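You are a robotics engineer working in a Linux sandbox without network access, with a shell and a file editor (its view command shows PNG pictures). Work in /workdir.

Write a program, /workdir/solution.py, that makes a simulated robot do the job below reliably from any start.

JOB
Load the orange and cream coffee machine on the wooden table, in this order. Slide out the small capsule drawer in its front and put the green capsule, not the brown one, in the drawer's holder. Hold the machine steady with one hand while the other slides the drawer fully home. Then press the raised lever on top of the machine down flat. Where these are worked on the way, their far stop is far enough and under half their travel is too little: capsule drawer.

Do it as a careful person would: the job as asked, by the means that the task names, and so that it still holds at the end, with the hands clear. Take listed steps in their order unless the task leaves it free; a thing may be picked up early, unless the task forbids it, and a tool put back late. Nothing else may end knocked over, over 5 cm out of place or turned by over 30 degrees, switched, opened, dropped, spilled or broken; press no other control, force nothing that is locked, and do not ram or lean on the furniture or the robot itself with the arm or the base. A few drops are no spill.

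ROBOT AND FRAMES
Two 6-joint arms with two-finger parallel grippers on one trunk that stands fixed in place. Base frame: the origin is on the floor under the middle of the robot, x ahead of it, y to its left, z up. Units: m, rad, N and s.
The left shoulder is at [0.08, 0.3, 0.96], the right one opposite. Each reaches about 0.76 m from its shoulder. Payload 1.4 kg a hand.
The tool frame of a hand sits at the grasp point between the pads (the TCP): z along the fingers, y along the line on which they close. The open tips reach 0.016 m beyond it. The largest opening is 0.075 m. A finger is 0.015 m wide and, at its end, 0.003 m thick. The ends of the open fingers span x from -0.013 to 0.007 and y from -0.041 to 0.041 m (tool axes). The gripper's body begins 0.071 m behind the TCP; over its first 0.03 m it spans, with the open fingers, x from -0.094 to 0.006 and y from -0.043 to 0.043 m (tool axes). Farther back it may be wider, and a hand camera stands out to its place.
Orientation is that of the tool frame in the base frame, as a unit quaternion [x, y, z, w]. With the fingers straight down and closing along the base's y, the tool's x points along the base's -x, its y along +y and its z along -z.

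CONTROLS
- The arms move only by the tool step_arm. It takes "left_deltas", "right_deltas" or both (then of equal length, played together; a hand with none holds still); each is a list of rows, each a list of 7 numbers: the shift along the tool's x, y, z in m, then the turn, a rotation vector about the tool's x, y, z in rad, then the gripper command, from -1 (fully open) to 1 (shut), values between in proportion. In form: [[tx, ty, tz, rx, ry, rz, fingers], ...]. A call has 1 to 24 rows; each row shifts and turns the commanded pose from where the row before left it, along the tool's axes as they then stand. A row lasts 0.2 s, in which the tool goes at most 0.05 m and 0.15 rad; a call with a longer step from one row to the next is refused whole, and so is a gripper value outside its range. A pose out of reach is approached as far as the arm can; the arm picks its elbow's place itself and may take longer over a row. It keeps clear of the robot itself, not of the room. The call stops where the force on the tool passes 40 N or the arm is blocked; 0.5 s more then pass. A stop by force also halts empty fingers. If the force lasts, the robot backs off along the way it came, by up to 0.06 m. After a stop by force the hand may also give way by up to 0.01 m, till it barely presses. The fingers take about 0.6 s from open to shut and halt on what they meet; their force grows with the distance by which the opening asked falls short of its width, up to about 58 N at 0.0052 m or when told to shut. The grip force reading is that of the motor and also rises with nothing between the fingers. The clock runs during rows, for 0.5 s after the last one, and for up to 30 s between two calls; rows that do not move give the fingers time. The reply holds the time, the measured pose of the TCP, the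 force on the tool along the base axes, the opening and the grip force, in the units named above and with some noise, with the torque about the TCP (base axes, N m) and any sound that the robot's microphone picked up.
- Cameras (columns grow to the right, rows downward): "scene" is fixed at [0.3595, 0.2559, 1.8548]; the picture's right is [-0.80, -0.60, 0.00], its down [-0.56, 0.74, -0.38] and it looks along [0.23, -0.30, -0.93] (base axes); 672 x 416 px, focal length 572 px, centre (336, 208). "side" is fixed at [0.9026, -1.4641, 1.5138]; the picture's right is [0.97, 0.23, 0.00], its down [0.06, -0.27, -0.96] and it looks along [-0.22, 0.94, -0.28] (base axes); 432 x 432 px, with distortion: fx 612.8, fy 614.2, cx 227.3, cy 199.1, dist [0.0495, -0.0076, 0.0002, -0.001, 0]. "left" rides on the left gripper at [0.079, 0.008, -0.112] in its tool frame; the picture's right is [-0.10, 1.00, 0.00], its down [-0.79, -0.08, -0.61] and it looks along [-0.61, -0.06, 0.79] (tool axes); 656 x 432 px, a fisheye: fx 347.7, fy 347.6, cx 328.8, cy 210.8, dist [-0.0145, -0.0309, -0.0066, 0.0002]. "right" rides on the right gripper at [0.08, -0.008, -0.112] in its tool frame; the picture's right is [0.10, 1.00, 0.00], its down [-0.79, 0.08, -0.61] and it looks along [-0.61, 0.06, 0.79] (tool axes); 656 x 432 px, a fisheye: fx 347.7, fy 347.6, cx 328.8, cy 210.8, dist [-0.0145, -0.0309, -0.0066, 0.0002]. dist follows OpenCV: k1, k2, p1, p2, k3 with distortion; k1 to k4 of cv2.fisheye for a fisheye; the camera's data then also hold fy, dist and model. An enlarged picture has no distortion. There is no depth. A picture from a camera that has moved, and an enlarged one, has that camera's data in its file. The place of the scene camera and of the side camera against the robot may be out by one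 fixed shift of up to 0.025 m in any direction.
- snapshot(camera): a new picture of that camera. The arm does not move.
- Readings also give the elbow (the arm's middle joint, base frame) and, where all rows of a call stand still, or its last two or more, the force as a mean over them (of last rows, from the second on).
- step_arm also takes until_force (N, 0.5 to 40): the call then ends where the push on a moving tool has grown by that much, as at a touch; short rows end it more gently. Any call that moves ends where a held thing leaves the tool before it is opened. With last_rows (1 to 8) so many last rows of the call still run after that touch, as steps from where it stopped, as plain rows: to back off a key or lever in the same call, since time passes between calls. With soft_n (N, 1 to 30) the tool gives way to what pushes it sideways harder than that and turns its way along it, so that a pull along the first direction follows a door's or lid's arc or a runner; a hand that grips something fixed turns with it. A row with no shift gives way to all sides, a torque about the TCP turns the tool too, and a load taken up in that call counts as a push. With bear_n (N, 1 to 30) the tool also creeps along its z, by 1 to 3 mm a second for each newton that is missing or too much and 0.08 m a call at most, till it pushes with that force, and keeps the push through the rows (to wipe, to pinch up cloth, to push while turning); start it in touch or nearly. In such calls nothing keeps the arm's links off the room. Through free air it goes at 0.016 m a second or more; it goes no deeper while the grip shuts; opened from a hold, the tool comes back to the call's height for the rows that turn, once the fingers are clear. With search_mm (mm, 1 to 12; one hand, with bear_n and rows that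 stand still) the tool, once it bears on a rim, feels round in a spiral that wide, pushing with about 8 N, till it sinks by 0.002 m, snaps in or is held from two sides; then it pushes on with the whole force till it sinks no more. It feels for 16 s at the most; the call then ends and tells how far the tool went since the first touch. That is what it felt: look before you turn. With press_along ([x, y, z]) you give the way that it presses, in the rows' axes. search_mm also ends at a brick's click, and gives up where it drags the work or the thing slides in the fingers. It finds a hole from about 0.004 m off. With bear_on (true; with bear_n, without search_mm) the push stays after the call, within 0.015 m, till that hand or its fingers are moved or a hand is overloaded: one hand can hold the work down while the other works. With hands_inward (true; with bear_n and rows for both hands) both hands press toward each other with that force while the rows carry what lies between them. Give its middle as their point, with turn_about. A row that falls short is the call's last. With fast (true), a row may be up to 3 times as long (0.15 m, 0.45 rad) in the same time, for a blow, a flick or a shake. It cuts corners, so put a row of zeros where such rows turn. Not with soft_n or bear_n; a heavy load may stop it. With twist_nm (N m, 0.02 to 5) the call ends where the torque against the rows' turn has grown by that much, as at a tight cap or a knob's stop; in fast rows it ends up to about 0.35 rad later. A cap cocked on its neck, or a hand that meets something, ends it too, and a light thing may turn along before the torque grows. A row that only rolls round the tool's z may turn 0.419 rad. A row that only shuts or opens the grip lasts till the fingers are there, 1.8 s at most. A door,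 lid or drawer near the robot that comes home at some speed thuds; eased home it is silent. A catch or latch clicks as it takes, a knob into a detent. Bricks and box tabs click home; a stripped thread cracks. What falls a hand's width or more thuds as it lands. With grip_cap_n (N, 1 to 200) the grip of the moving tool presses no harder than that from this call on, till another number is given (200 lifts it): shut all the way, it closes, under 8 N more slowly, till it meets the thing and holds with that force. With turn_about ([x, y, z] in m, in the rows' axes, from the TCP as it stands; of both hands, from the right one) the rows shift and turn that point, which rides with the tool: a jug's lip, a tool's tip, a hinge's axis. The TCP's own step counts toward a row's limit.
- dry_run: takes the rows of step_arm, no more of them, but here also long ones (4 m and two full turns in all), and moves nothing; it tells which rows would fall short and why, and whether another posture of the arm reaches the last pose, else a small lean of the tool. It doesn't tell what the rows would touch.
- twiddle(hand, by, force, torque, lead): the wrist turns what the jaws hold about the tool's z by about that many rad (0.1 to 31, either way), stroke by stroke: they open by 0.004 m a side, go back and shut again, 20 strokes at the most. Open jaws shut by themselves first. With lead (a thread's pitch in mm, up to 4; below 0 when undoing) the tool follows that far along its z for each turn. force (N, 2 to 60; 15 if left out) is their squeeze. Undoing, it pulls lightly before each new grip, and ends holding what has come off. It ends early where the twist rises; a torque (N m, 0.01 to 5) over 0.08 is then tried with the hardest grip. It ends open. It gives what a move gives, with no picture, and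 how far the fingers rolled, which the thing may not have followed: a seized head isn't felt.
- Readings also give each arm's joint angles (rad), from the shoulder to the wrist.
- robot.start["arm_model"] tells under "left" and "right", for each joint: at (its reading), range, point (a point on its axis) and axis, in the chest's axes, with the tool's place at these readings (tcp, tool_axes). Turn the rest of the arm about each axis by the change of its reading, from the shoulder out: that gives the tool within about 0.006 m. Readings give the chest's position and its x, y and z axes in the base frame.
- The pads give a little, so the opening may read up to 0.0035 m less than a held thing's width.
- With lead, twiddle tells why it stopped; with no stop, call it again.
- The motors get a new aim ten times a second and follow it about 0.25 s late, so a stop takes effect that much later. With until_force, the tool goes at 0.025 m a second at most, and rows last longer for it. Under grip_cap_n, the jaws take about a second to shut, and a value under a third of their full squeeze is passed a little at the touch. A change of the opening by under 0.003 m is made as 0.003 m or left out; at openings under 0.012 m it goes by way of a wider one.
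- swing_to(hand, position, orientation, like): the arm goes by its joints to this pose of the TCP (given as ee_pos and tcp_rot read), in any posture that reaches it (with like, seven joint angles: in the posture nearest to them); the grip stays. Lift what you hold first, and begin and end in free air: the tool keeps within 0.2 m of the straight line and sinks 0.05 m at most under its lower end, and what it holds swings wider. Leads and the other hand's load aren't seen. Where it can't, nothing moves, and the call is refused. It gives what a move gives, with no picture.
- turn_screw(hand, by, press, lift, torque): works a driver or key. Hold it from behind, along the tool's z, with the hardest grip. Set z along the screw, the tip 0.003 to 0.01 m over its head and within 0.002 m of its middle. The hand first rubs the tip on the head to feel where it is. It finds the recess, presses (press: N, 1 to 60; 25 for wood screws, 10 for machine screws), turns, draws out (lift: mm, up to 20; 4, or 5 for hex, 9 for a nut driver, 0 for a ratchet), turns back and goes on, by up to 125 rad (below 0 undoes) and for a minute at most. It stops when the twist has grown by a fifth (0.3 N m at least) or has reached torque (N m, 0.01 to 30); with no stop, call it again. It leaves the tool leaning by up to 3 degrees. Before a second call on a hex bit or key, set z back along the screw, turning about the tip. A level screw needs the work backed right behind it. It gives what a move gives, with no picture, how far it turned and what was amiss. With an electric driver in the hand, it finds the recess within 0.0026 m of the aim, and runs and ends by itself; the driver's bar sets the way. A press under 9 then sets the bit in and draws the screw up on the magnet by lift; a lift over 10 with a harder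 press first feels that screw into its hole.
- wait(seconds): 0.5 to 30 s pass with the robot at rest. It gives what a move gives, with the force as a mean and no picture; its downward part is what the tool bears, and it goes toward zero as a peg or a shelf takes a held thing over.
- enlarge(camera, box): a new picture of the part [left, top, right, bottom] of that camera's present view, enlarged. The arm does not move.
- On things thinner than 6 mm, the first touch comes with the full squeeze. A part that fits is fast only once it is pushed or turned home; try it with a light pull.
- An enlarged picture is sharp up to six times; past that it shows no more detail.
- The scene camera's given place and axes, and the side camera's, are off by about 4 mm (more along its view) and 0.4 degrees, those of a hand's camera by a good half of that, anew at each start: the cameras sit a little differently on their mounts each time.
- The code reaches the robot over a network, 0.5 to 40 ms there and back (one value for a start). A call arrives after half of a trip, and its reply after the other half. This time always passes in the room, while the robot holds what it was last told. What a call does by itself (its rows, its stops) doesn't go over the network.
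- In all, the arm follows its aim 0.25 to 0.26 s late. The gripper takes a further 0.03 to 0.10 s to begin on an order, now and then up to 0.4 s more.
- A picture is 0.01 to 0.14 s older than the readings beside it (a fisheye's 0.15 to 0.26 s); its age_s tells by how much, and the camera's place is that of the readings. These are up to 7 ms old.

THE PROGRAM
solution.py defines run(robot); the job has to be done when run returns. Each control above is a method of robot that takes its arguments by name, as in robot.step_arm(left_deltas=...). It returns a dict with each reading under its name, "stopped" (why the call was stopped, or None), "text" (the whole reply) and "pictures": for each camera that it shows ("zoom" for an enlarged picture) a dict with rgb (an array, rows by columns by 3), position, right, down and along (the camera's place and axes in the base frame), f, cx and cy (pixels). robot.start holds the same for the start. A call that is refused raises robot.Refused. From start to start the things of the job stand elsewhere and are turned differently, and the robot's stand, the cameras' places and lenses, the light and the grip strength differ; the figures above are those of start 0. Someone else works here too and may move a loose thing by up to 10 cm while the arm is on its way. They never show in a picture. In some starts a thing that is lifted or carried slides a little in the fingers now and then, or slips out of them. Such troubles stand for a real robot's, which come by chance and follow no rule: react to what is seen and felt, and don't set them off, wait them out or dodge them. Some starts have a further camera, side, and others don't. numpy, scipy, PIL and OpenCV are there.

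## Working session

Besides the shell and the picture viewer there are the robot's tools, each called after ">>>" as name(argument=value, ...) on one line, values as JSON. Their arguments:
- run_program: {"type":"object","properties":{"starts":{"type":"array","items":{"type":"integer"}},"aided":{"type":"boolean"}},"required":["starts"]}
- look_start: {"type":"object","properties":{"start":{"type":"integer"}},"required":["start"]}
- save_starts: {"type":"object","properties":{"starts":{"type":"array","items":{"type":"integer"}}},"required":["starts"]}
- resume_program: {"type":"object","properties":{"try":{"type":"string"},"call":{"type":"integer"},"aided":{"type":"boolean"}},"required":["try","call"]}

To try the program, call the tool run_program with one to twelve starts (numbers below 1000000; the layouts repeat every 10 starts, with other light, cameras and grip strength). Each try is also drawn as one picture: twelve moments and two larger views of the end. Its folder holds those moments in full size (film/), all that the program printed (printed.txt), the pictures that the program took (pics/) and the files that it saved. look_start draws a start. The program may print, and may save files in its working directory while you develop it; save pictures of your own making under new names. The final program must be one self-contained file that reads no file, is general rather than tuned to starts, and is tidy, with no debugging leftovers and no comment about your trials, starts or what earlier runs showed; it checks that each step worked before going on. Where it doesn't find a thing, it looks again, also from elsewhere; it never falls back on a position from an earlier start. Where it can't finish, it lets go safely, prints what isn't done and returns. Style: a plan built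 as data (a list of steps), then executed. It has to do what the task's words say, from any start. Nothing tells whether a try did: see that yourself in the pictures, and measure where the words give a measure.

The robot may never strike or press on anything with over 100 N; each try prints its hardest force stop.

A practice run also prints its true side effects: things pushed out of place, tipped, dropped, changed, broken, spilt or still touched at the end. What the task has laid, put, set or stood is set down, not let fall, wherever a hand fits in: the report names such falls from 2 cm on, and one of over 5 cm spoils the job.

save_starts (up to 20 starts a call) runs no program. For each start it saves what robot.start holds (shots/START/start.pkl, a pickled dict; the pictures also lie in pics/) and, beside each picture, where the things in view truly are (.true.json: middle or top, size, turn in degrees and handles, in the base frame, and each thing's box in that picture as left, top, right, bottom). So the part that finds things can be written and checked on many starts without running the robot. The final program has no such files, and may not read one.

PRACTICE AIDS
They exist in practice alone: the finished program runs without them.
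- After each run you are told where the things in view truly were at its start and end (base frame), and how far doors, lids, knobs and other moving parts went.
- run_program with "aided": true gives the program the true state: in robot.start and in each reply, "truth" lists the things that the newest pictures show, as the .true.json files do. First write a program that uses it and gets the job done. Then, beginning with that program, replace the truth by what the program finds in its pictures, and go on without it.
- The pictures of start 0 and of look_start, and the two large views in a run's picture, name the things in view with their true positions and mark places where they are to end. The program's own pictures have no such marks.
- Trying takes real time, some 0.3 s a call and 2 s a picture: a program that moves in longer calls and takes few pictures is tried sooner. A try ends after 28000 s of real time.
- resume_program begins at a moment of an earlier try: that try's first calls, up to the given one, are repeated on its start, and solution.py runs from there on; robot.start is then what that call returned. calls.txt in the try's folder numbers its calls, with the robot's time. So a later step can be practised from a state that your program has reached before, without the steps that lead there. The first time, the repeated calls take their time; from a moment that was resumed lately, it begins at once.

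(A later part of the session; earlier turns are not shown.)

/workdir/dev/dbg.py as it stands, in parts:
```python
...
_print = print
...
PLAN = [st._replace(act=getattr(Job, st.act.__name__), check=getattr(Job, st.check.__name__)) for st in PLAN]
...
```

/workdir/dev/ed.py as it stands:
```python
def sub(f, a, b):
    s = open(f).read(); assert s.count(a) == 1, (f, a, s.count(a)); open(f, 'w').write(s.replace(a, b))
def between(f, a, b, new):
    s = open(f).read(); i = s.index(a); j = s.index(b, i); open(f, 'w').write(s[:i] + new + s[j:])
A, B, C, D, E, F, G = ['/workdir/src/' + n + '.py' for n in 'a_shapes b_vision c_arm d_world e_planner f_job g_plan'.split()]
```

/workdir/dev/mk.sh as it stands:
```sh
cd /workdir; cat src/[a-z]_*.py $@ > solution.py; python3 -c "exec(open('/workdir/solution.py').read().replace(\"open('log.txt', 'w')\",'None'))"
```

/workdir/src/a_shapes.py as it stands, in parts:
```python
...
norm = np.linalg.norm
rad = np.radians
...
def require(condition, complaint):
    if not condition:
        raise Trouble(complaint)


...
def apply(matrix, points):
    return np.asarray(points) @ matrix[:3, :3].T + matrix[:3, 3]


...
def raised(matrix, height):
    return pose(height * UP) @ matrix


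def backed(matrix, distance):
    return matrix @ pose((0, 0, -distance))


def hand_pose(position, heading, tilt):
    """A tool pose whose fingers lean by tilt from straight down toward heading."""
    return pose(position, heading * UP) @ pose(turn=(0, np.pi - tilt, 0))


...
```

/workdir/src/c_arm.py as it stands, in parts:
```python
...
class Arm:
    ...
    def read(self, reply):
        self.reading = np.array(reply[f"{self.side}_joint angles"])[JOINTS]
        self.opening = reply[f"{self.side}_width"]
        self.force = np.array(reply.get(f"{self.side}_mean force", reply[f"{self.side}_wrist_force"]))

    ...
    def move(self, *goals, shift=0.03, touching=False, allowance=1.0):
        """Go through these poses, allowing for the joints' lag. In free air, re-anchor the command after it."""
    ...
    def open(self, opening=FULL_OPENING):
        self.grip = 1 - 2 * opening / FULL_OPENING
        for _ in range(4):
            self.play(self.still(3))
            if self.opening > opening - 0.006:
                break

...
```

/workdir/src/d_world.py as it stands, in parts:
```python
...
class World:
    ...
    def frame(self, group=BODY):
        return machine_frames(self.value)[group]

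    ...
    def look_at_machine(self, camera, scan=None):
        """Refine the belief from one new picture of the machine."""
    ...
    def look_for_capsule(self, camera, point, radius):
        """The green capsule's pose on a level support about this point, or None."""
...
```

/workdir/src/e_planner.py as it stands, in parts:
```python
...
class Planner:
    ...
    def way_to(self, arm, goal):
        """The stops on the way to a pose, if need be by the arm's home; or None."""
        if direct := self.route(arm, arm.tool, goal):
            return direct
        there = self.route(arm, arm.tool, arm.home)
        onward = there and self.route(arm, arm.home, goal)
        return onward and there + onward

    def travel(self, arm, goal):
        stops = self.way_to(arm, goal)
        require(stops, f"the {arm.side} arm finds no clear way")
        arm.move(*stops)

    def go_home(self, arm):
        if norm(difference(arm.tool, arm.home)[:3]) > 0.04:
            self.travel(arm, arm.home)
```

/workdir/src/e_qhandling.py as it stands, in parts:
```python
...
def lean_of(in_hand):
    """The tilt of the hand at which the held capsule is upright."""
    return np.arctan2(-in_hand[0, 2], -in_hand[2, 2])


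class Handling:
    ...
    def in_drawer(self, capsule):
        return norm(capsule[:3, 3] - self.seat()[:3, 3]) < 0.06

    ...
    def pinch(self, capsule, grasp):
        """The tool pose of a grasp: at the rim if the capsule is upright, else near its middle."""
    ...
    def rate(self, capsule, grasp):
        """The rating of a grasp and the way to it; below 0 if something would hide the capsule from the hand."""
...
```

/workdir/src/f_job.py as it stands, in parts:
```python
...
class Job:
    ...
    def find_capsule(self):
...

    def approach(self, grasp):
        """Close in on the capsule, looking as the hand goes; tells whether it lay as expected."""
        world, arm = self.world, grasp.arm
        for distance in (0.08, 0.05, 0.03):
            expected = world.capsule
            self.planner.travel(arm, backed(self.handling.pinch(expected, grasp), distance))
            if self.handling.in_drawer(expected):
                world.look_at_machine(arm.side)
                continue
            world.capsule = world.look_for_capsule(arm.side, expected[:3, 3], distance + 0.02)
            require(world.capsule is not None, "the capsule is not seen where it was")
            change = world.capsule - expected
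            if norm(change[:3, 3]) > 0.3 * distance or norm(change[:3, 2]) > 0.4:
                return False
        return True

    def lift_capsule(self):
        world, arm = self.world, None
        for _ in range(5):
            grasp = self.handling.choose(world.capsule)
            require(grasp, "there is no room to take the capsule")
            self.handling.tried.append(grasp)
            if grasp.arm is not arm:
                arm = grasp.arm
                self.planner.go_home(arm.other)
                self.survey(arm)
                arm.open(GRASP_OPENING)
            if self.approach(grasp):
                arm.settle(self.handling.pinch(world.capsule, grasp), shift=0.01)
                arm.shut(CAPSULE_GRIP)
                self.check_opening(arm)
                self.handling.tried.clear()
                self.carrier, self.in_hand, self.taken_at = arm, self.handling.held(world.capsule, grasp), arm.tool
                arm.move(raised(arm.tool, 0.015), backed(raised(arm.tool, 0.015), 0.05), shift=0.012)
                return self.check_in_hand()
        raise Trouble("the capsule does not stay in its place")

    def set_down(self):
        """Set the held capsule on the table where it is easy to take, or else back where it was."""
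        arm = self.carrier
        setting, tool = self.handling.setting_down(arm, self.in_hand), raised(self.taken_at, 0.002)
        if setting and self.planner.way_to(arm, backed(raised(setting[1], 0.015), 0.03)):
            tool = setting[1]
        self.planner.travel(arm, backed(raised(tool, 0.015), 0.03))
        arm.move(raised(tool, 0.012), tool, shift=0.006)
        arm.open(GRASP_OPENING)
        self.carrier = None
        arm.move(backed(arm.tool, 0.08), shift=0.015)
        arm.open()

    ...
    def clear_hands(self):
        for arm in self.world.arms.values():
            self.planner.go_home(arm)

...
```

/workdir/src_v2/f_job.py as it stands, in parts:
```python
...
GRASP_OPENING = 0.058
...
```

```bash
cd /workdir && cat > /tmp/e1.py <<'EOF'
exec(open('/workdir/dev/ed.py').read())
H='/workdir/src/e_qhandling.py'
between(F,'    def approach(self, grasp):','    def lift_capsule','''    def approach(self, grasp):
        """Close in on the capsule, looking as the hand goes; tells whether it lies still and suits the grasp."""
        world, arm = self.world, grasp.arm
        for distance in (0.08, 0.05, 0.03, 0.03, 0.03):
            expected = world.capsule
            self.planner.travel(arm, backed(self.handling.pinch(expected, grasp), distance))
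            if self.handling.in_drawer(expected):
                world.look_at_machine(arm.side)
            else:
                world.capsule = world.look_for_capsule(arm.side, expected[:3, 3], distance + 0.02)
                require(world.capsule is not None, "the capsule is not seen where it was")
            shift, turn = norm((world.capsule - expected)[:3, [3, 2]], axis=0)
            if shift > 0.025 or turn > 0.4:
                break
            if distance == 0.03 and shift < 0.008:
                return self.handling.rate(world.capsule, grasp) > 0
        return False

''')
sub(F,'''                arm.move(raised(arm.tool, 0.015), backed(raised(arm.tool, 0.015), 0.05), shift=0.012)
''','''                self.planner.lift_off(arm)
''')
sub(E,'''    def go_home(self, arm):''','''    def lift_off(self, arm):
        """Draw the hand back along its fingers, after rising by as much as there is room for."""
        def way(height):
            return [raised(backed(arm.tool, distance), height) for distance in (0, 0.015, 0.03, 0.05)]

        height = max((0.015, 0.008, 0.002), key=lambda height: self.rate(arm, way(height), arm.opening))
        arm.move(way(height)[0], way(height)[-1], shift=0.012)

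    def go_home(self, arm):''')
EOF
python3 /tmp/e1.py; cat dev/off.py | head -60
```

```text
import sys, pickle, json, time, glob
import numpy as np, cv2
from PIL import Image
src=''.join(open(f).read() for f in sorted(glob.glob('/workdir/src/[a-z]_*.py')))
exec(compile(src,'solution','exec'))
np.set_printoptions(precision=3,suppress=True,linewidth=200)
class Fake:
    Refused=KeyError
    def __init__(s,st):
        s.start=pickle.load(open(f'/workdir/shots/{st}/start.pkl','rb')); s.pics=dict(s.start['pictures'])
        s.things=json.load(open(f'/workdir/shots/{st}/pics/000_scene.true.json'))['things']
    def enlarge(s,camera,box):
        p=dict(s.pics[camera])
        if camera=='scene':
            l,t,r,b=box; k=672/max(r-l,b-t)
            p['rgb']=cv2.resize(p['rgb'][t:b,l:r],None,fx=k,fy=k,interpolation=cv2.INTER_CUBIC); p['f']*=k; p['cx']=(p['cx']-l)*k; p['cy']=(p['cy']-t)*k
        return {'pictures':{'zoom':p},'text':''}
def true_machine(things):
    t={x['name']:x for x in things}
    C=np.array(t['capsule coffee machine']['centre']); h=np.array(t['capsule drawer']['handles'][0]); pv=np.array(t['piercing lever']['pivot'])
    return np.r_[C[:2],.75,np.arctan2(*(h-pv)[1::-1])%(2*np.pi)]
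def sheet(ims,cols,out,scale=1):
    W=max(i.shape[1] for i in ims); H=max(i.shape[0] for i in ims)
    m=Image.new('RGB',(W*cols,H*((len(ims)+cols-1)//cols)))
    for k,im in enumerate(ims): m.paste(Image.fromarray(im),((k%cols)*W,(k//cols)*H))
    if scale!=1: m=m.resize((int(m.width*scale),int(m.height*scale)),Image.LANCZOS)
    m.save(out)
```

```bash
cd /workdir && cat > /tmp/e2.py <<'EOF'
exec(open('/workdir/dev/ed.py').read())
between(E,'    def lift_off(self, arm):','    def go_home','''    def lifting(self, arm, tool):
        """Two poses that lead away from this one: up by as much as there is room for, then back along the fingers."""
        ways = [[raised(backed(tool, distance), height) for distance in (0, 0.015, 0.03, 0.05)]
                for height in (0.015, 0.008, 0.002)]
        above, *_, away = max(ways, key=lambda way: self.rate(arm, way, arm.opening))
        return above, away

''')
sub(F,'''                self.planner.lift_off(arm)
''','''                arm.move(*self.planner.lifting(arm, arm.tool), shift=0.012)
''')
between(F,'        if setting and self.planner.way_to(','        arm.open(GRASP_OPENING)\n        self.carrier = None\n        arm.move(backed(arm.tool, 0.08)','''        if setting and self.planner.way_to(arm, self.planner.lifting(arm, setting[1])[1]):
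            tool = setting[1]
        above, away = self.planner.lifting(arm, tool)
        self.planner.travel(arm, away)
        arm.move(above, shift=0.012)
        arm.move(tool, shift=0.006)
''')
EOF
python3 /tmp/e2.py; sed -n '/def set_down/,/def take_capsule/p' src/f_job.py; sh dev/mk.sh dev/dbg.py; cat dev/sum.py | head -40
```

```text
    def set_down(self):
        """Set the held capsule on the table where it is easy to take, or else back where it was."""
        arm = self.carrier
        setting, tool = self.handling.setting_down(arm, self.in_hand), raised(self.taken_at, 0.002)
        if setting and self.planner.way_to(arm, self.planner.lifting(arm, setting[1])[1]):
            tool = setting[1]
        above, away = self.planner.lifting(arm, tool)
        self.planner.travel(arm, away)
        arm.move(above, shift=0.012)
        arm.move(tool, shift=0.006)
        arm.open(GRASP_OPENING)
        self.carrier = None
        arm.move(backed(arm.tool, 0.08), shift=0.015)
        arm.open()

    def take_capsule(self):
import sys, re, glob
for d in sorted(sum([glob.glob('/workdir/runs/' + a + '_start*') for a in sys.argv[1:]], [])):
    L = open(d + '/log.txt').read().splitlines()
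    sh, cor, se, s, cur = [], [], [], 0, ''
    for i, l in enumerate(L):
        m = re.search(r' s=([\d.-]+)', l)
        if m: s = float(m[1])
        m = re.search(r'fit n (\d+) share ([\d.]+) s ([\d.-]+) lev ([\d.-]+) corr \[(.*)\]', l)
        if m and not (i + 1 < len(L) and 'fit n' in L[i + 1]):
            sh.append(float(m[2])); cor.append(round(sum(float(x) ** 2 for x in m[5].split()) ** .5)); se.append(round(1e3 * (float(m[3]) - s))); lev = m[4]
    print(d[-14:], 'minshare', sorted(sh)[:3], 'refits', sum('REfit' in l for l in L), 'corr', cor[1:], 'slide err', [x for x in se if abs(x) > 1], 'lev', lev, 'clicks', sum('click' in l for l in L), 'stops', sum('stopped' in l for l in L), L[-1][-7:])
```

>>> run_program(starts=[266,240,3], aided=true)

```text
start 266: the program ran to its end; ended at 302 s after 200 calls; force stops 0; side effects: none; picture: runs/026_start266/film.png
truly, at the start (base frame, m): capsule drawer middle [0.528, -0.011, 0.924], slid to 0.0001 (shut 0.0, open 0.072); coffee capsule middle [0.459, -0.163, 0.764], turned -139.0 degrees; capsule holder top [0.551, -0.003, 0.924], turned -72.0 degrees; capsule coffee machine middle [0.637, 0.025, 0.871], turned -72.0 degrees; piercing lever middle [0.611, 0.016, 1.079], turned to 54.3 degrees (shut 0.0, open 55.0); coffee capsule middle [0.45, -0.24, 0.764], turned -180.0 degrees; crumb of crust middle [0.378, 0.244, 0.753], turned -46.0 degrees; crumb of crust middle [0.425, 0.24, 0.752], turned 180.0 degrees; crumb of crust middle [0.4, 0.224, 0.752], turned -113.0 degrees; crumb of crust middle [0.355, 0.228, 0.751], turned 22.0 degrees; napkin middle [0.427, 0.387, 0.751], its own corners [[0.57, 0.525, 0.751], [0.31, 0.532, 0.753], [0.295, 0.266, 0.751], [0.555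, 0.259, 0.752]], 100% lying open; mandarin middle [0.658, 0.27, 0.779], turned 180.0 degrees; short coffee button middle [0.537, 0.033, 0.995], slid to -0.0 (shut 0.0, open 0.002); long coffee button middle [0.561, -0.041, 0.995], slid to -0.0 (shut 0.0, open 0.002); fruit bowl middle [0.7, 0.27, 0.779], turned -180.0 degrees; mandarin middle [0.713, 0.242, 0.778], turned 180.0 degrees
truly, at the end (base frame, m): capsule drawer middle [0.528, -0.011, 0.924], slid to 0.0 (shut 0.0, open 0.072); coffee capsule middle [0.55, -0.007, 0.939], turned -159.0 degrees; capsule holder top [0.551, -0.004, 0.924], turned -72.0 degrees; capsule coffee machine middle [0.637, 0.024, 0.871], turned -72.0 degrees; piercing lever middle [0.573, 0.003, 1.004], turned to 0.8 degrees (shut 0.0, open 55.0); napkin middle [0.427, 0.387, 0.751], its own corners [[0.57, 0.525, 0.751], [0.31, 0.532, 0.753], [0.295, 0.266, 0.751], [0.555, 0.259, 0.752]], 100% lying open; crumb of crust middle [0.378, 0.244, 0.753], turned -46.0 degrees; crumb of crust middle [0.355, 0.228, 0.751], turned 22.0 degrees; coffee capsule middle [0.45, -0.24, 0.764], turned -180.0 degrees; crumb of crust middle [0.4, 0.224, 0.752], turned -113.0 degrees; crumb of crust middle [0.425, 0.24, 0.752], turned 180.0 degrees; long coffee button middle [0.561, -0.042, 0.995], slid to -0.0 (shut 0.0, open 0.002); short coffee button middle [0.537, 0.032, 0.995], slid to -0.0 (shut 0.0, open 0.002); mandarin middle [0.658, 0.27, 0.779], turned 180.0 degrees
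truly, parts that move: capsule drawer slides from 0 (shut) to 72 (open) mm: 0.1 at the start, 0 to 70.1 on the way, 0 at the end; piercing lever turns from 0 (shut) to 55 (open) degrees: 54.3 at the start, 0.8 to 54.4 on the way, 0.8 at the end; short coffee button slides from 0 (shut) to 2 (open) mm: -0 at the start, -0 to -0 on the way, -0 at the end; long coffee button slides from 0 (shut) to 2 (open) mm: -0 at the start, -0 to -0 on the way, -0 at the end
#47 Could not pick up the green capsule: the capsule is not seen where it was.
#200 Done: the capsule is in, the drawer is home and the lever is flat.

start 240: the program ran to its end; ended at 232 s after 156 calls; force stops 0; side effects: none; picture: runs/026_start240/film.png
truly, at the start (base frame, m): capsule drawer middle [0.576, 0.042, 0.924], slid to 0.0 (shut 0.0, open 0.072); coffee capsule middle [0.506, -0.181, 0.764], turned -28.0 degrees; capsule holder top [0.599, 0.037, 0.924], turned -103.0 degrees; capsule coffee machine middle [0.687, 0.017, 0.871], turned -103.0 degrees; piercing lever middle [0.66, 0.023, 1.079], turned to 54.3 degrees (shut 0.0, open 55.0); crumb of crust middle [0.428, 0.244, 0.753], turned -46.0 degrees; crumb of crust middle [0.405, 0.228, 0.751], turned 22.0 degrees; crumb of crust middle [0.45, 0.224, 0.752], turned -113.0 degrees; crumb of crust middle [0.475, 0.24, 0.752], turned 180.0 degrees; coffee capsule middle [0.5, -0.24, 0.764], turned -180.0 degrees; napkin middle [0.477, 0.387, 0.751], its own corners [[0.62, 0.525, 0.751], [0.36, 0.532, 0.753], [0.345, 0.266, 0.751], [0.605, 0.259, 0.752]], 100% lying open; short coffee button middle [0.606, 0.075, 0.995], slid to -0.0 (shut 0.0, open 0.002); mandarin middle [0.708, 0.27, 0.779], turned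 180.0 degrees; fruit bowl middle [0.75, 0.27, 0.779], turned -180.0 degrees; long coffee button middle [0.588, -0.001, 0.995], slid to -0.0 (shut 0.0, open 0.002); mandarin middle [0.763, 0.242, 0.778], turned 180.0 degrees
truly, at the end (base frame, m): capsule drawer middle [0.576, 0.041, 0.924], slid to 0.0 (shut 0.0, open 0.072); coffee capsule middle [0.594, 0.038, 0.939], turned 20.0 degrees; capsule holder top [0.599, 0.036, 0.924], turned -103.0 degrees; capsule coffee machine middle [0.687, 0.016, 0.871], turned -103.0 degrees; piercing lever middle [0.621, 0.031, 1.002], turned to 0.1 degrees (shut 0.0, open 55.0); napkin middle [0.477, 0.387, 0.751], its own corners [[0.62, 0.525, 0.751], [0.36, 0.532, 0.753], [0.345, 0.266, 0.751], [0.605, 0.259, 0.752]], 100% lying open; crumb of crust middle [0.428, 0.244, 0.753], turned -46.0 degrees; crumb of crust middle [0.405, 0.228, 0.751], turned 22.0 degrees; crumb of crust middle [0.475, 0.24, 0.752], turned 180.0 degrees; coffee capsule middle [0.5, -0.24, 0.764], turned -180.0 degrees; short coffee button middle [0.605, 0.075, 0.995], slid to -0.0 (shut 0.0, open 0.002)
truly, parts that move: capsule drawer slides from 0 (shut) to 72 (open) mm: 0 at the start, 0 to 71.9 on the way, 0 at the end; piercing lever turns from 0 (shut) to 55 (open) degrees: 54.3 at the start, 0.1 to 54.4 on the way, 0.1 at the end; short coffee button slides from 0 (shut) to 2 (open) mm: -0 at the start, -0 to -0 on the way, -0 at the end; long coffee button slides from 0 (shut) to 2 (open) mm: -0 at the start, -0 to -0 on the way, -0 at the end
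#156 Done: the capsule is in, the drawer is home and the lever is flat.

start 3: the program ran to its end; ended at 248 s after 154 calls; force stops 0; side effects: none; picture: runs/026_start3/film.png
truly, at the start (base frame, m): capsule drawer middle [0.59, -0.011, 0.924], slid to 0.0001 (shut 0.0, open 0.072); coffee capsule middle [0.447, 0.048, 0.764], turned -90.0 degrees; capsule holder top [0.613, -0.013, 0.924], turned -95.0 degrees; capsule coffee machine middle [0.704, -0.021, 0.871], turned -95.0 degrees; piercing lever middle [0.676, -0.019, 1.079], turned to 54.3 degrees (shut 0.0, open 55.0); coffee capsule middle [0.396, -0.028, 0.764], turned 135.0 degrees; long coffee button middle [0.608, -0.052, 0.995], slid to -0.0 (shut 0.0, open 0.002); tea towel middle [0.572, -0.573, 1.037], its own corners [[0.661, -0.478, 0.911], [0.473, -0.657, 0.913], [0.491, -0.667, 0.918], [0.67, -0.483, 0.921]], 6% lying open; short coffee button middle [0.615, 0.026, 0.995], slid to -0.0 (shut 0.0, open 0.002); capsule coffee machine plug middle [0.807, -0.31, 0.771], turned 134.0 degrees
truly, at the end (base frame, m): capsule drawer middle [0.59, -0.012, 0.924], slid to 0.0 (shut 0.0, open 0.072); coffee capsule middle [0.615, -0.012, 0.939], turned -84.0 degrees; capsule holder top [0.613, -0.014, 0.924], turned -95.0 degrees; capsule coffee machine middle [0.703, -0.022, 0.871], turned -95.0 degrees; piercing lever middle [0.636, -0.016, 1.003], turned to 0.4 degrees (shut 0.0, open 55.0); tea towel middle [0.572, -0.573, 1.037], its own corners [[0.661, -0.478, 0.911], [0.473, -0.657, 0.913], [0.491, -0.667, 0.918], [0.67, -0.483, 0.921]], 6% lying open; coffee capsule middle [0.396, -0.028, 0.764], turned 135.0 degrees
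truly, parts that move: capsule drawer slides from 0 (shut) to 72 (open) mm: 0.1 at the start, 0 to 69.6 on the way, 0 at the end; piercing lever turns from 0 (shut) to 55 (open) degrees: 54.3 at the start, 0.4 to 54.4 on the way, 0.4 at the end; long coffee button slides from 0 (shut) to 2 (open) mm: -0 at the start, -0 to -0 on the way, -0 at the end; short coffee button slides from 0 (shut) to 2 (open) mm: -0 at the start, -0 to -0 on the way, -0 at the end; radio tuning knob turns from 0 (shut) to 270 (open) degrees: 0 at the start, 0 to 0 on the way, 0 at the end
#154 Done: the capsule is in, the drawer is home and the lever is flat.
```

```bash
cd /workdir; sed -n '1,200p' runs/026_start266/log.txt | grep -v "machine fit\|machine REfit" | cut -c1-190 | sed -n 28,150p
```

```text
  #19 t28.0 r n4  uvz [196.    1.6 207. ] F(uvz) [-0.3 -0.3  1.6] w 0.0750  
  #20 pic right
  #21 t29.7 r n5  uvz [162.1  -2.2 177.9] F(uvz) [ 5.   0.3 -1.3] w 0.0750  
  #22 t30.6 r n2  uvz [158.7   0.2 179.3] F(uvz) [ 4.   1.1 -0.7] w 0.0750  
  #23 t31.6 r n2  uvz [159.9  -1.6 178.1] F(uvz) [-2.3 -0.2  1.4] w 0.0750  
     settled [ 0.5  1.6 -0.1]
  #24 t33.5 r n2 {'grip_cap_n': 35} uvz [159.9  -1.7 178.1] F(uvz) [0.2 0.4 1. ] w 0.0437  
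  #25 t34.4 r n2 {'grip_cap_n': 35} uvz [159.9  -1.7 178.1] F(uvz) [0.3 0.7 0.8] w 0.0437  
> slide  
  #26 t35.9 r n5  uvz [173.2  -1.3 179.5] F(uvz) [-5.9 -2.3 -0.6] w 0.0437  
  #27 t37.0 r n3  uvz [178.7  -2.  178.7] F(uvz) [-3.4 -0.9 -1.8] w 0.0437  
  #28 t37.9 r n2  uvz [178.5  -1.4 178.6] F(uvz) [-0.4 -0.1 -0.6] w 0.0437  
  #29 pic right s=0.0188
> slide  
  #30 t40.6 r n10  uvz [229.2  -1.2 179.5] F(uvz) [-4.7 -3.9 -0.2] w 0.0437  
  #31 t41.5 r n2  uvz [229.   -1.3 179.7] F(uvz) [-1.3 -1.3  0.4] w 0.0437  
  #32 pic right s=0.0698
> leave_tab
  #33 t43.0 r n3  uvz [229.1  -0.5 176.9] F(uvz) [ 0.2 -0.4 -0.4] w 0.0747  
  #34 t44.2 r n3  uvz [268.6  -0.1 207.8] F(uvz) [-3.6 -2.   0.8] w 0.0747  
> release_machine
  #35 t45.9 l n6  uvz [ 38.4 -51.8 257.5] F(uvz) [ 1.7 -0.7 -0.8] w 0.0000  
  #36 t47.2 l n4  uvz [ 39.9 -88.5 298.8] F(uvz) [-0.4  0.8 -1.5] w 0.0000  
  #37 t50.8 l n15  uvz [ 205.  -445.5  247.2] F(uvz) [-2.2  0.4  1.8] w 0.0000  
  #38 t52.7 l n3  uvz [ 205.8 -445.8  246.3] F(uvz) [-1.9 -0.   1.2] w 0.0750  
> overview 
> clear_hands
  #39 t55.9 r n13  uvz [442.6 286.  246.1] F(uvz) [ 0.8 -1.7 -3. ] w 0.0747  
  #40 pic scene
> find_capsule
> clear_hands
  #41 pic scene
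  #42 pic scene
     capsule overlap 0.84 (next 0.84) xyz [ 0.459 -0.163  0.769] uvz [225.9 123.1  12.4] axis [0.004 0.    1.   ]
> take_capsule
     grasp right heading 49 (0) tilt 45 lean 45 cpu 1 clutter [[0.94, -0.15, 0.79], [0.45, -0.24, 0.79]]
> survey right
  #43 t61.0 r n12  uvz [308.9   2.2 254.6] F(uvz) [ 2.7  2.9 -1.5] w 0.0747  
  #44 pic right
  #45 t62.7 r n3  uvz [307.8   5.  254.3] F(uvz) [ 2.2  2.1 -1.9] w 0.0580  
  #46 t65.3 r n10  uvz [280.8 155.5  81.5] F(uvz) [-1.1  0.1  0.6] w 0.0580  
  #47 pic right C=[0.504,-0.215,0.765]/0
     capsule overlap 0.44 (next 0.43) xyz [ 0.495 -0.212  0.767] uvz [206.1 181.3  10.1] axis [ 0.019 -0.006  1.   ]
!! take_capsule the capsule is not seen where it was
Could not pick up the green capsule: the capsule is not seen where it was.
> let_go
  #48 t67.0 r n2  uvz [280.  155.6  83.1] F(uvz) [ 0.8  0.5 -0.2] w 0.0580  
  #49 t68.3 r n3  uvz [277.5 156.6  84.4] F(uvz) [-1.   0.6 -0.7] w 0.0750  
  #50 t69.4 r n3  uvz [300.9 171.9 114.5] F(uvz) [-3.2  0.8 -1.7] w 0.0750  
  #51 t70.3 l n2  uvz [ 208.5 -443.8  245.2] F(uvz) [ 0.9 -0.6  0.1] w 0.0750  
> clear_hands
  #52 t73.1 r n11  uvz [438.6 289.  244.7] F(uvz) [-0.1  0.  -1.3] w 0.0750  
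> find_machine
  #53 pic scene C=[0.509,-0.221,0.765]/0
  #54 pic scene
> overview 
> clear_hands
  #55 pic scene
> release_machine
> overview 
> clear_hands
  #56 pic scene
> find_capsule
> clear_hands
  #57 pic scene
  #58 pic scene
     capsule overlap 0.80 (next 0.78) xyz [ 0.508 -0.22   0.769] uvz [196.2 193.1  11.2] axis [0.005 0.005 1.   ]
> take_capsule
     grasp right heading -20 (0) tilt 35 lean 35 cpu 1 clutter [[0.94, -0.15, 0.79], [0.45, -0.24, 0.79]]
> survey right
  #59 t78.6 r n12  uvz [311.8  -0.9 257.8] F(uvz) [ 1.9  1.7 -1.8] w 0.0750  
  #60 pic right
  #61 t80.5 r n3  uvz [310.5  -0.9 260.4] F(uvz) [ 1.6  1.9 -1.5] w 0.0580  
  #62 t83.1 r n10  uvz [234.6 160.5  95.1] F(uvz) [ 2.9 -0.7  0.4] w 0.0580  
  #63 pic right
     capsule overlap 0.71 (next 0.66) xyz [ 0.507 -0.231  0.761] uvz [201.2 203.1   3.3] axis [ 0.003 -0.018  1.   ]
  #64 t85.0 r n3  uvz [231.3 183.9  58.5] F(uvz) [ 0.9 -0.9  2.5] w 0.0580  
  #65 pic right
     capsule overlap 0.72 (next 0.72) xyz [ 0.506 -0.23   0.761] uvz [201.2 202.6   2.8] axis [ 0.006 -0.013  1.   ]
  #66 t88.2 r n8  uvz [217.9 189.   44.4] F(uvz) [ 3.5 -0.2  0.9] w 0.0580  
  #67 pic right
     capsule overlap 0.70 (next 0.70) xyz [ 0.506 -0.233  0.762] uvz [202.4 204.9   4.1] axis [ 0.008 -0.01   1.   ]
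     grasp right heading 9 (0) tilt 0 lean -1 cpu 2 clutter [[0.94, -0.15, 0.79], [0.45, -0.24, 0.79]]
  #68 t94.4 r n8  uvz [206.8 205.6 100. ] F(uvz) [13.1 -2.3 -1.1] w 0.0580  
  #69 pic right
     capsule overlap 0.78 (next 0.78) xyz [ 0.507 -0.229  0.765] uvz [200.6 201.3   7. ] axis [0.019 0.003 1.   ]
  #70 t96.3 r n3  uvz [203.8 200.6  71.2] F(uvz) [-1.9  1.7  1. ] w 0.0580  
  #71 pic right
     capsule overlap 0.72 (next 0.71) xyz [ 0.501 -0.227  0.761] uvz [205.5 198.1   3.6] axis [0.012 0.014 1.   ]
  #72 t98.3 r n2  uvz [209.8 198.5  49. ] F(uvz) [-7.4  0.9 -1.3] w 0.0580  
  #73 pic right
     capsule overlap 0.67 (next 0.66) xyz [ 0.501 -0.228  0.763] uvz [205.9 199.2   4.8] axis [0.009 0.013 1.   ]
  #74 t101.4 r n5  uvz [206.9 198.4  27.1] F(uvz) [2.5 0.3 0.7] w 0.0580  
  #75 t102.3 r n2  uvz [211.3 199.5  21.8] F(uvz) [ 6.8 -0.3  0.4] w 0.0580  
  #76 t103.3 r n2  uvz [202.6 198.8  24.6] F(uvz) [-6.2  1.2  0.7] w 0.0580  
  #77 t104.4 r n3  uvz [213.5 199.2  18.9] F(uvz) [-8.7  0.9 -1.6] w 0.0580  
  #78 t105.3 r n2  uvz [211.  198.4  20.8] F(uvz) [ 2.1  0.6 -1. ] w 0.0580  
     settled [-2.   0.4  1.5]
  #79 t107.6 r n2 {'grip_cap_n': 12} uvz [210.7 198.1  21.2] F(uvz) [ 0.8  0.1 -0.8] w 0.0381  
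  #80 t108.5 r n2 {'grip_cap_n': 12} uvz [210.7 198.1  21.2] F(uvz) [ 2.4 -0.4 -0.1] w 0.0381  
  #81 t110.9 r n9  uvz [212.4 197.9  81.2] F(uvz) [-0.3  0.3 -1.5] w 0.0381  
  #82 pic right C=[0.505,-0.221,0.824]/1
     capsule overlap 0.59 (next 0.55) xyz [ 0.498 -0.229  0.823] uvz [209.4 198.8  65. ] axis [-0.008  0.018  1.   ]
     in hand [-3.4 -0.4 16.2] [ 0.005 -0.015 -1.   ]
> set_down
  #83 t113.8 r n6  uvz [326.4 148.7 100.6] F(uvz) [-4.   0.6  0.2] w 0.0381  
  #84 t115.5 r n6  uvz [326.  146.9  48.2] F(uvz) [ 0.3 -0.3  1.4] w 0.0381  
  #85 t116.8 r n4  uvz [328.  149.6  32.5] F(uvz) [ 2.2 -1.4  0.8] w 0.0381  
  #86 t118.2 r n3  uvz [328.  149.5  32.5] F(uvz) [ 0.7 -0.5  0.9] w 0.0580  
  #87 t120.1 r n7  uvz [326.9 150.  113.4] F(uvz) [ 0.4 -0.7 -2.1] w 0.0580  
  #88 t121.4 r n3  uvz [326.9 150.4 113.4] F(uvz) [-0.6 -0.2 -1.7] w 0.0750  
> find_capsule
> clear_hands
  #89 t123.7 r n9  uvz [441.6 287.3 244.5] F(uvz) [-2.2  0.7  3. ] w 0.0750  
  #90 pic scene C=[0.379,-0.215,0.765]/0
  #91 pic scene
     capsule overlap 0.81 (next 0.81) xyz [ 0.379 -0.214  0.77 ] uvz [317.8 148.1  12.4] axis [0.003 0.002 1.   ]
     grasp right heading 45 (0) tilt 45 lean 45 cpu 1 clutter [[0.94, -0.15, 0.79], [0.45, -0.24, 0.79]]
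> survey right
  #92 t128.6 r n12  uvz [314.2  -1.9 257.2] F(uvz) [ 2.   2.  -1.3] w 0.0750  
  #93 pic right
  #94 t131.2 r n3  uvz [313.6  -0.3 257.3] F(uvz) [ 2.   2.  -1.9] w 0.0570  
  #95 t133.8 r n10  uvz [373.5 180.2  82.7] F(uvz) [ 1.5 -3.   0.1] w 0.0570  
```

```bash
cd /workdir && cat dev/under.py; cat dev/drop.py; python3 dev/sum.py 026
```

```text
# development only: before the job, stand the capsule where the open drawer will cover it
_fm0 = PLAN[0].act
_placed = []
def find_machine(self):
    _fm0(self)
    if not _placed:
        _placed.append(1)
        self.find_capsule(); self.lift_capsule(); arm = self.carrier
        place = apply(self.world.frame(), (0.192, 0.0, 0.017))
        tools = [hand_pose((0, 0, 0), self.world.heading + s, lean_of(self.in_hand)) for s in rad([0, -20, 20, -40, 40, -60, 60])]
        for t in tools: t[:3, 3] = place - t[:3, :3] @ self.in_hand[:3, 3]
        self.taken_at = max(tools, key=lambda t: self.planner.rate(arm, [t], GRASP_OPENING))
        self.handling.setting_down = lambda *a: None
        self.set_down(); self.clear_hands(); _print('placed')
PLAN[0] = PLAN[0]._replace(act=find_machine)
# development only: drop the capsule once, part of the way to the holder
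_sc = Job.set_capsule
_dropped = []
def set_capsule(self):
    if not _dropped:
        _dropped.append(1)
        arm = self.carrier
        rng = np.random.default_rng(int(abs(self.world.value[12:].sum()) * 1e7))
        share = rng.uniform(*DROP)
        goal = raised(self.seating_pose(), 0.06); start = arm.tool
        via = nudged(start, difference(start, goal) * share)
        if self.planner.rate(arm, [via]) < 0.5: via = raised(start, 0.15 * share)
        self.planner.travel(arm, via)
        _print('drop at share %.2f height %.3f' % (share, arm.tool[2, 3] - 0.75))
        arm.open(0.045); arm.grip = 1.0
        raise Trouble('dropped on purpose')
    _sc(self)
PLAN = [st._replace(act=set_capsule) if st.name.startswith('put') else st for st in PLAN]
DROP = (0.85, 1.0)
s/026_start240 minshare [0.62, 0.62, 0.62] refits 0 corr [0, 27, 9, 2, 32, 2, 1, 3, 2, 4, 10, 1, 6, 8, 5, 3, 1, 2, 1, 0, 2, 7, 4, 1, 10] slide err [-3, -3] lev -0.0 clicks 2 stops 0  cpu 19
s/026_start266 minshare [0.57, 0.58, 0.62] refits 2 corr [0, 29, 7, 1, 18, 4, 1, 2, 3, 4, 44, 0, 0, 2, 1, 9, 0, 5, 12, 9, 3, 2, 2, 1, 0, 1, 8, 4, 1, 8] slide err [-2, -2] lev 0.4 clicks 2 stops 0  cpu 37
uns/026_start3 minshare [0.59, 0.6, 0.61] refits 1 corr [0, 6, 3, 3, 15, 2, 3, 1, 3, 4, 1, 1, 3, 1, 2, 3, 2, 1, 1, 0, 3, 5, 1, 0, 5] slide err [2] lev 0.5 clicks 2 stops 0  cpu 24
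```

```bash
cd /workdir && cat > dev/under2.py <<'EOF'
# development only: before the job, stand the capsule near where the open drawer will cover it
_fm0 = PLAN[0].act
_placed = []
def find_machine(self):
    _fm0(self)
    if not _placed:
        _placed.append(1)
        rng = np.random.default_rng(int(abs(self.world.value[:4].sum()) * 1e7))
        u, v = rng.uniform(0.215, 0.255), rng.uniform(-0.06, 0.06)
        self.find_capsule(); self.lift_capsule(); arm = self.carrier
        place = apply(self.world.frame(), (u, v, 0.017))
        tools = [hand_pose((0, 0, 0), self.world.heading + s, lean_of(self.in_hand)) for s in rad([0, -20, 20, -40, 40, -60, 60])]
        for t in tools: t[:3, 3] = place - t[:3, :3] @ self.in_hand[:3, 3]
        self.taken_at = max(tools, key=lambda t: self.planner.rate(arm, [t], GRASP_OPENING))
        self.handling.setting_down = lambda *a: None
        self.set_down(); self.clear_hands(); _print('placed %.3f %.3f' % (u, v))
PLAN[0] = PLAN[0]._replace(act=find_machine)
EOF
sh dev/mk.sh dev/dbg.py dev/under2.py
```

```text
(no output)
```

>>> run_program(starts=[276,281,292,304], aided=true)

```text
start 276: the program ran to its end; ended at 299 s after 184 calls; force stops 0; side effects: none; picture: runs/027_start276/film.png
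truly, at the start (base frame, m): capsule drawer middle [0.528, -0.011, 0.924], slid to 0.0001 (shut 0.0, open 0.072); coffee capsule middle [0.459, -0.163, 0.764], turned -139.0 degrees; capsule holder top [0.551, -0.003, 0.924], turned -72.0 degrees; capsule coffee machine middle [0.637, 0.025, 0.871], turned -72.0 degrees; piercing lever middle [0.611, 0.016, 1.079], turned to 54.3 degrees (shut 0.0, open 55.0); coffee capsule middle [0.45, -0.24, 0.764], turned -180.0 degrees; crumb of crust middle [0.378, 0.244, 0.753], turned -46.0 degrees; crumb of crust middle [0.425, 0.24, 0.752], turned 180.0 degrees; crumb of crust middle [0.4, 0.224, 0.752], turned -113.0 degrees; crumb of crust middle [0.355, 0.228, 0.751], turned 22.0 degrees; napkin middle [0.427, 0.387, 0.751], its own corners [[0.57, 0.525, 0.751], [0.31, 0.532, 0.753], [0.295, 0.266, 0.751], [0.555, 0.259, 0.752]], 100% lying open; mandarin middle [0.658, 0.27, 0.779], turned 180.0 degrees; short coffee button middle [0.537, 0.033, 0.995], slid to -0.0 (shut 0.0, open 0.002); fruit bowl middle [0.7, 0.27, 0.779], turned -180.0 degrees; long coffee button middle [0.561, -0.041, 0.995], slid to -0.0 (shut 0.0, open 0.002); mandarin middle [0.713, 0.242, 0.778], turned 180.0 degrees
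truly, at the end (base frame, m): capsule drawer middle [0.528, -0.01, 0.924], slid to 0.0 (shut 0.0, open 0.072); coffee capsule middle [0.551, -0.006, 0.939], turned 152.0 degrees; capsule holder top [0.551, -0.003, 0.924], turned -72.0 degrees; capsule coffee machine middle [0.637, 0.025, 0.871], turned -72.0 degrees; piercing lever middle [0.573, 0.004, 1.002], turned to 0.2 degrees (shut 0.0, open 55.0); napkin middle [0.427, 0.387, 0.751], its own corners [[0.57, 0.525, 0.751], [0.31, 0.532, 0.753], [0.295, 0.266, 0.751], [0.555, 0.259, 0.752]], 100% lying open; crumb of crust middle [0.378, 0.244, 0.753], turned -46.0 degrees; coffee capsule middle [0.45, -0.24, 0.764], turned -180.0 degrees; crumb of crust middle [0.355, 0.228, 0.751], turned 22.0 degrees; crumb of crust middle [0.4, 0.224, 0.752], turned -113.0 degrees; crumb of crust middle [0.425, 0.24, 0.752], turned 180.0 degrees; long coffee button middle [0.561, -0.04, 0.995], slid to -0.0 (shut 0.0, open 0.002); short coffee button middle [0.537, 0.034, 0.995], slid to -0.0 (shut 0.0, open 0.002); mandarin middle [0.658, 0.27, 0.779], turned 180.0 degrees
truly, parts that move: capsule drawer slides from 0 (shut) to 72 (open) mm: 0.1 at the start, 0 to 71.1 on the way, 0 at the end; piercing lever turns from 0 (shut) to 55 (open) degrees: 54.3 at the start, 0.2 to 54.4 on the way, 0.2 at the end; short coffee button slides from 0 (shut) to 2 (open) mm: -0 at the start, -0 to -0 on the way, -0 at the end; long coffee button slides from 0 (shut) to 2 (open) mm: -0 at the start, -0 to -0 on the way, -0 at the end
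placed 0.221 -0.006
#184 Done: the capsule is in, the drawer is home and the lever is flat.

start 281: the program ran to its end; ended at 266 s after 174 calls; force stops 0; side effects: none; picture: runs/027_start281/film.png
truly, at the start (base frame, m): capsule drawer middle [0.56, -0.018, 0.924], slid to 0.0001 (shut 0.0, open 0.072); coffee capsule middle [0.419, -0.075, 0.764], turned -150.0 degrees; capsule holder top [0.582, -0.009, 0.924], turned -69.0 degrees; capsule coffee machine middle [0.667, 0.023, 0.871], turned -69.0 degrees; piercing lever middle [0.641, 0.013, 1.079], turned to 54.3 degrees (shut 0.0, open 55.0); coffee capsule middle [0.4, -0.24, 0.764], turned -180.0 degrees; crumb of crust middle [0.375, 0.24, 0.752], turned 180.0 degrees; crumb of crust middle [0.328, 0.244, 0.753], turned -46.0 degrees; crumb of crust middle [0.35, 0.224, 0.752], turned -113.0 degrees; napkin middle [0.377, 0.387, 0.751], its own corners [[0.52, 0.525, 0.751], [0.26, 0.532, 0.753], [0.245, 0.266, 0.751], [0.505, 0.259, 0.752]], 100% lying open; crumb of crust middle [0.305, 0.228, 0.751], turned 22.0 degrees; mandarin middle [0.608, 0.27, 0.779], turned 180.0 degrees; fruit bowl middle [0.65, 0.27, 0.779], turned -180.0 degrees; mandarin middle [0.663, 0.242, 0.778], turned 180.0 degrees; mandarin middle [0.672, 0.299, 0.779], turned -179.0 degrees; baguette middle [0.65, 0.48, 0.776], turned 180.0 degrees
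truly, at the end (base frame, m): capsule drawer middle [0.56, -0.018, 0.924], slid to 0.0 (shut 0.0, open 0.072); coffee capsule middle [0.579, -0.01, 0.939], turned -118.0 degrees; capsule holder top [0.582, -0.01, 0.924], turned -69.0 degrees; capsule coffee machine middle [0.667, 0.022, 0.871], turned -69.0 degrees; piercing lever middle [0.604, -0.001, 1.002], turned to 0.0 degrees (shut 0.0, open 55.0); napkin middle [0.377, 0.387, 0.751], its own corners [[0.52, 0.525, 0.751], [0.26, 0.532, 0.753], [0.245, 0.266, 0.751], [0.505, 0.259, 0.752]], 100% lying open; crumb of crust middle [0.328, 0.244, 0.753], turned -46.0 degrees; crumb of crust middle [0.375, 0.24, 0.752], turned 180.0 degrees; crumb of crust middle [0.305, 0.228, 0.751], turned 22.0 degrees; crumb of crust middle [0.35, 0.224, 0.752], turned -113.0 degrees; coffee capsule middle [0.4, -0.24, 0.764], turned -180.0 degrees; mandarin middle [0.608, 0.27, 0.779], turned 180.0 degrees; fruit bowl middle [0.65, 0.27, 0.779], turned -180.0 degrees; baguette middle [0.65, 0.48, 0.776], turned 180.0 degrees; mandarin middle [0.672, 0.299, 0.779], turned -179.0 degrees; mandarin middle [0.663, 0.242, 0.778], turned 180.0 degrees
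truly, parts that move: capsule drawer slides from 0 (shut) to 72 (open) mm: 0.1 at the start, 0 to 72 on the way, 0 at the end; piercing lever turns from 0 (shut) to 55 (open) degrees: 54.3 at the start, -0 to 54.4 on the way, 0 at the end; long coffee button slides from 0 (shut) to 2 (open) mm: -0 at the start, -0 to -0 on the way, -0 at the end; short coffee button slides from 0 (shut) to 2 (open) mm: -0 at the start, -0 to -0 on the way, -0 at the end; radio tuning knob turns from 0 (shut) to 270 (open) degrees: 0 at the start, 0 to 0 on the way, 0 at the end; radio volume knob turns from 0 (shut) to 270 (open) degrees: 0 at the start, 0 to 0 on the way, 0 at the end
placed 0.222 -0.051
#174 Done: the capsule is in, the drawer is home and the lever is flat.

start 292: the program ran to its end; ended at 274 s after 174 calls; force stops 0; side effects: none; picture: runs/027_start292/film.png
truly, at the start (base frame, m): capsule drawer middle [0.488, 0.03, 0.924], slid to 0.0001 (shut 0.0, open 0.072); coffee capsule middle [0.355, -0.065, 0.764], turned -158.0 degrees; capsule holder top [0.511, 0.03, 0.924], turned -90.0 degrees; capsule coffee machine middle [0.602, 0.03, 0.871], turned -90.0 degrees; piercing lever middle [0.575, 0.03, 1.079], turned to 54.4 degrees (shut 0.0, open 55.0); coffee capsule middle [0.35, -0.24, 0.764], turned -180.0 degrees; crumb of crust middle [0.325, 0.24, 0.752], turned 180.0 degrees; napkin middle [0.327, 0.387, 0.751], its own corners [[0.47, 0.525, 0.751], [0.21, 0.532, 0.753], [0.195, 0.266, 0.751], [0.455, 0.259, 0.752]], 100% lying open; crumb of crust middle [0.3, 0.224, 0.752], turned -113.0 degrees; crumb of crust middle [0.278, 0.244, 0.753], turned -46.0 degrees; mandarin middle [0.558, 0.27, 0.779], turned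 180.0 degrees; crumb of crust middle [0.255, 0.228, 0.751], turned 22.0 degrees; fruit bowl middle [0.6, 0.27, 0.779], turned -180.0 degrees; mandarin middle [0.613, 0.242, 0.778], turned 180.0 degrees; mandarin middle [0.622, 0.299, 0.779], turned -179.0 degrees; short coffee button middle [0.51, 0.069, 0.995], slid to -0.0 (shut 0.0, open 0.002)
truly, at the end (base frame, m): capsule drawer middle [0.488, 0.03, 0.924], slid to 0.0 (shut 0.0, open 0.072); coffee capsule middle [0.508, 0.031, 0.939], turned -94.0 degrees; capsule holder top [0.511, 0.03, 0.924], turned -90.0 degrees; capsule coffee machine middle [0.602, 0.03, 0.871], turned -90.0 degrees; piercing lever middle [0.535, 0.03, 1.002], turned to -0.0 degrees (shut 0.0, open 55.0); napkin middle [0.327, 0.387, 0.751], its own corners [[0.47, 0.525, 0.751], [0.21, 0.532, 0.753], [0.195, 0.266, 0.751], [0.455, 0.259, 0.752]], 100% lying open; coffee capsule middle [0.35, -0.24, 0.764], turned -180.0 degrees; crumb of crust middle [0.278, 0.244, 0.753], turned -46.0 degrees; crumb of crust middle [0.325, 0.24, 0.752], turned 180.0 degrees; crumb of crust middle [0.3, 0.224, 0.752], turned -113.0 degrees; crumb of crust middle [0.255, 0.228, 0.751], turned 22.0 degrees; mandarin middle [0.558, 0.27, 0.779], turned 180.0 degrees; short coffee button middle [0.509, 0.069, 0.995], slid to -0.0 (shut 0.0, open 0.002); baguette middle [0.6, 0.48, 0.776], turned 180.0 degrees; fruit bowl middle [0.6, 0.27, 0.779], turned -180.0 degrees; mandarin middle [0.622, 0.299, 0.779], turned -179.0 degrees
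truly, parts that move: capsule drawer slides from 0 (shut) to 72 (open) mm: 0.1 at the start, 0 to 72 on the way, 0 at the end; piercing lever turns from 0 (shut) to 55 (open) degrees: 54.4 at the start, -0 to 54.4 on the way, -0 at the end; short coffee button slides from 0 (shut) to 2 (open) mm: -0 at the start, -0 to -0 on the way, -0 at the end; long coffee button slides from 0 (shut) to 2 (open) mm: -0 at the start, -0 to -0 on the way, -0 at the end
placed 0.251 -0.005
#174 Done: the capsule is in, the drawer is home and the lever is flat.

start 304: the program ran to its end; ended at 224 s after 190 calls; force stops 0; side effects: capsule brown tipped; capsule brown was pushed out of place; picture: runs/027_start304/film.png
truly, at the start (base frame, m): capsule drawer middle [0.521, -0.111, 0.924], slid to 0.0001 (shut 0.0, open 0.072); coffee capsule middle [0.397, -0.132, 0.764], turned -99.0 degrees; capsule holder top [0.539, -0.097, 0.924], turned -52.0 degrees; capsule coffee machine middle [0.611, -0.041, 0.871], turned -52.0 degrees; piercing lever middle [0.589, -0.058, 1.079], turned to 54.3 degrees (shut 0.0, open 55.0); coffee capsule middle [0.4, -0.24, 0.764], turned -180.0 degrees; crumb of crust middle [0.375, 0.24, 0.752], turned 180.0 degrees; crumb of crust middle [0.328, 0.244, 0.753], turned -46.0 degrees; crumb of crust middle [0.35, 0.224, 0.752], turned -113.0 degrees; napkin middle [0.377, 0.387, 0.751], its own corners [[0.52, 0.525, 0.751], [0.26, 0.532, 0.753], [0.245, 0.266, 0.751], [0.505, 0.259, 0.752]], 100% lying open; crumb of crust middle [0.305, 0.228, 0.751], turned 22.0 degrees; mandarin middle [0.608, 0.27, 0.779], turned 180.0 degrees; long coffee button middle [0.562, -0.128, 0.995], slid to -0.0 (shut 0.0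, open 0.002); fruit bowl middle [0.65, 0.27, 0.779], turned -180.0 degrees; short coffee button middle [0.514, -0.067, 0.995], slid to -0.0 (shut 0.0, open 0.002); mandarin middle [0.663, 0.242, 0.778], turned 180.0 degrees
truly, at the end (base frame, m): capsule drawer middle [0.465, -0.155, 0.924], slid to 0.0709 (shut 0.0, open 0.072); coffee capsule middle [0.43, -0.221, 0.765], turned -119.0 degrees; capsule holder top [0.484, -0.14, 0.924], turned -52.0 degrees; capsule coffee machine middle [0.611, -0.041, 0.871], turned -52.0 degrees; piercing lever middle [0.589, -0.058, 1.079], turned to 54.4 degrees (shut 0.0, open 55.0); napkin middle [0.377, 0.387, 0.751], its own corners [[0.52, 0.525, 0.751], [0.26, 0.532, 0.753], [0.245, 0.266, 0.751], [0.505, 0.259, 0.752]], 100% lying open; crumb of crust middle [0.328, 0.244, 0.753], turned -46.0 degrees; coffee capsule middle [0.403, -0.242, 0.766], turned 145.0 degrees; crumb of crust middle [0.305, 0.228, 0.751], turned 22.0 degrees; crumb of crust middle [0.375, 0.24, 0.752], turned 180.0 degrees; crumb of crust middle [0.35, 0.224, 0.752], turned -113.0 degrees; long coffee button middle [0.562, -0.129, 0.995], slid to -0.0 (shut 0.0, open 0.002); short coffee button middle [0.514, -0.067, 0.995], slid to -0.0 (shut 0.0, open 0.002); mandarin middle [0.608, 0.27, 0.779], turned 180.0 degrees; baguette middle [0.65, 0.48, 0.776], turned 180.0 degrees; fruit bowl middle [0.65, 0.27, 0.779], turned -180.0 degrees
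truly, parts that move: capsule drawer slides from 0 (shut) to 72 (open) mm: 0.1 at the start, 0 to 70.9 on the way, 70.9 at the end; piercing lever turns from 0 (shut) to 55 (open) degrees: 54.3 at the start, 54.3 to 54.4 on the way, 54.4 at the end; long coffee button slides from 0 (shut) to 2 (open) mm: -0 at the start, -0 to -0 on the way, -0 at the end; short coffee button slides from 0 (shut) to 2 (open) mm: -0 at the start, -0 to -0 on the way, -0 at the end
placed 0.249 0.034
#70 Could not pick up the green capsule: the capsule is not seen where it was.
#86 Could not pick up the green capsule: the capsule is not seen where it was.
#102 Could not pick up the green capsule: the capsule is not seen where it was.
#119 Could not pick up the green capsule: the capsule is not seen where it was.
#135 Could not pick up the green capsule: the capsule is not seen where it was.
#152 Could not pick up the green capsule: the capsule is not seen where it was.
#169 Could not pick up the green capsule: the capsule is not seen where it was.
#185 Could not pick up the green capsule: the capsule is not seen where it was.
#190 Not done: pick up the green capsule; put the capsule in the holder; hold the machine steady; slide the drawer home; let go of the machine; press the lever flat; take the hands clear
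```

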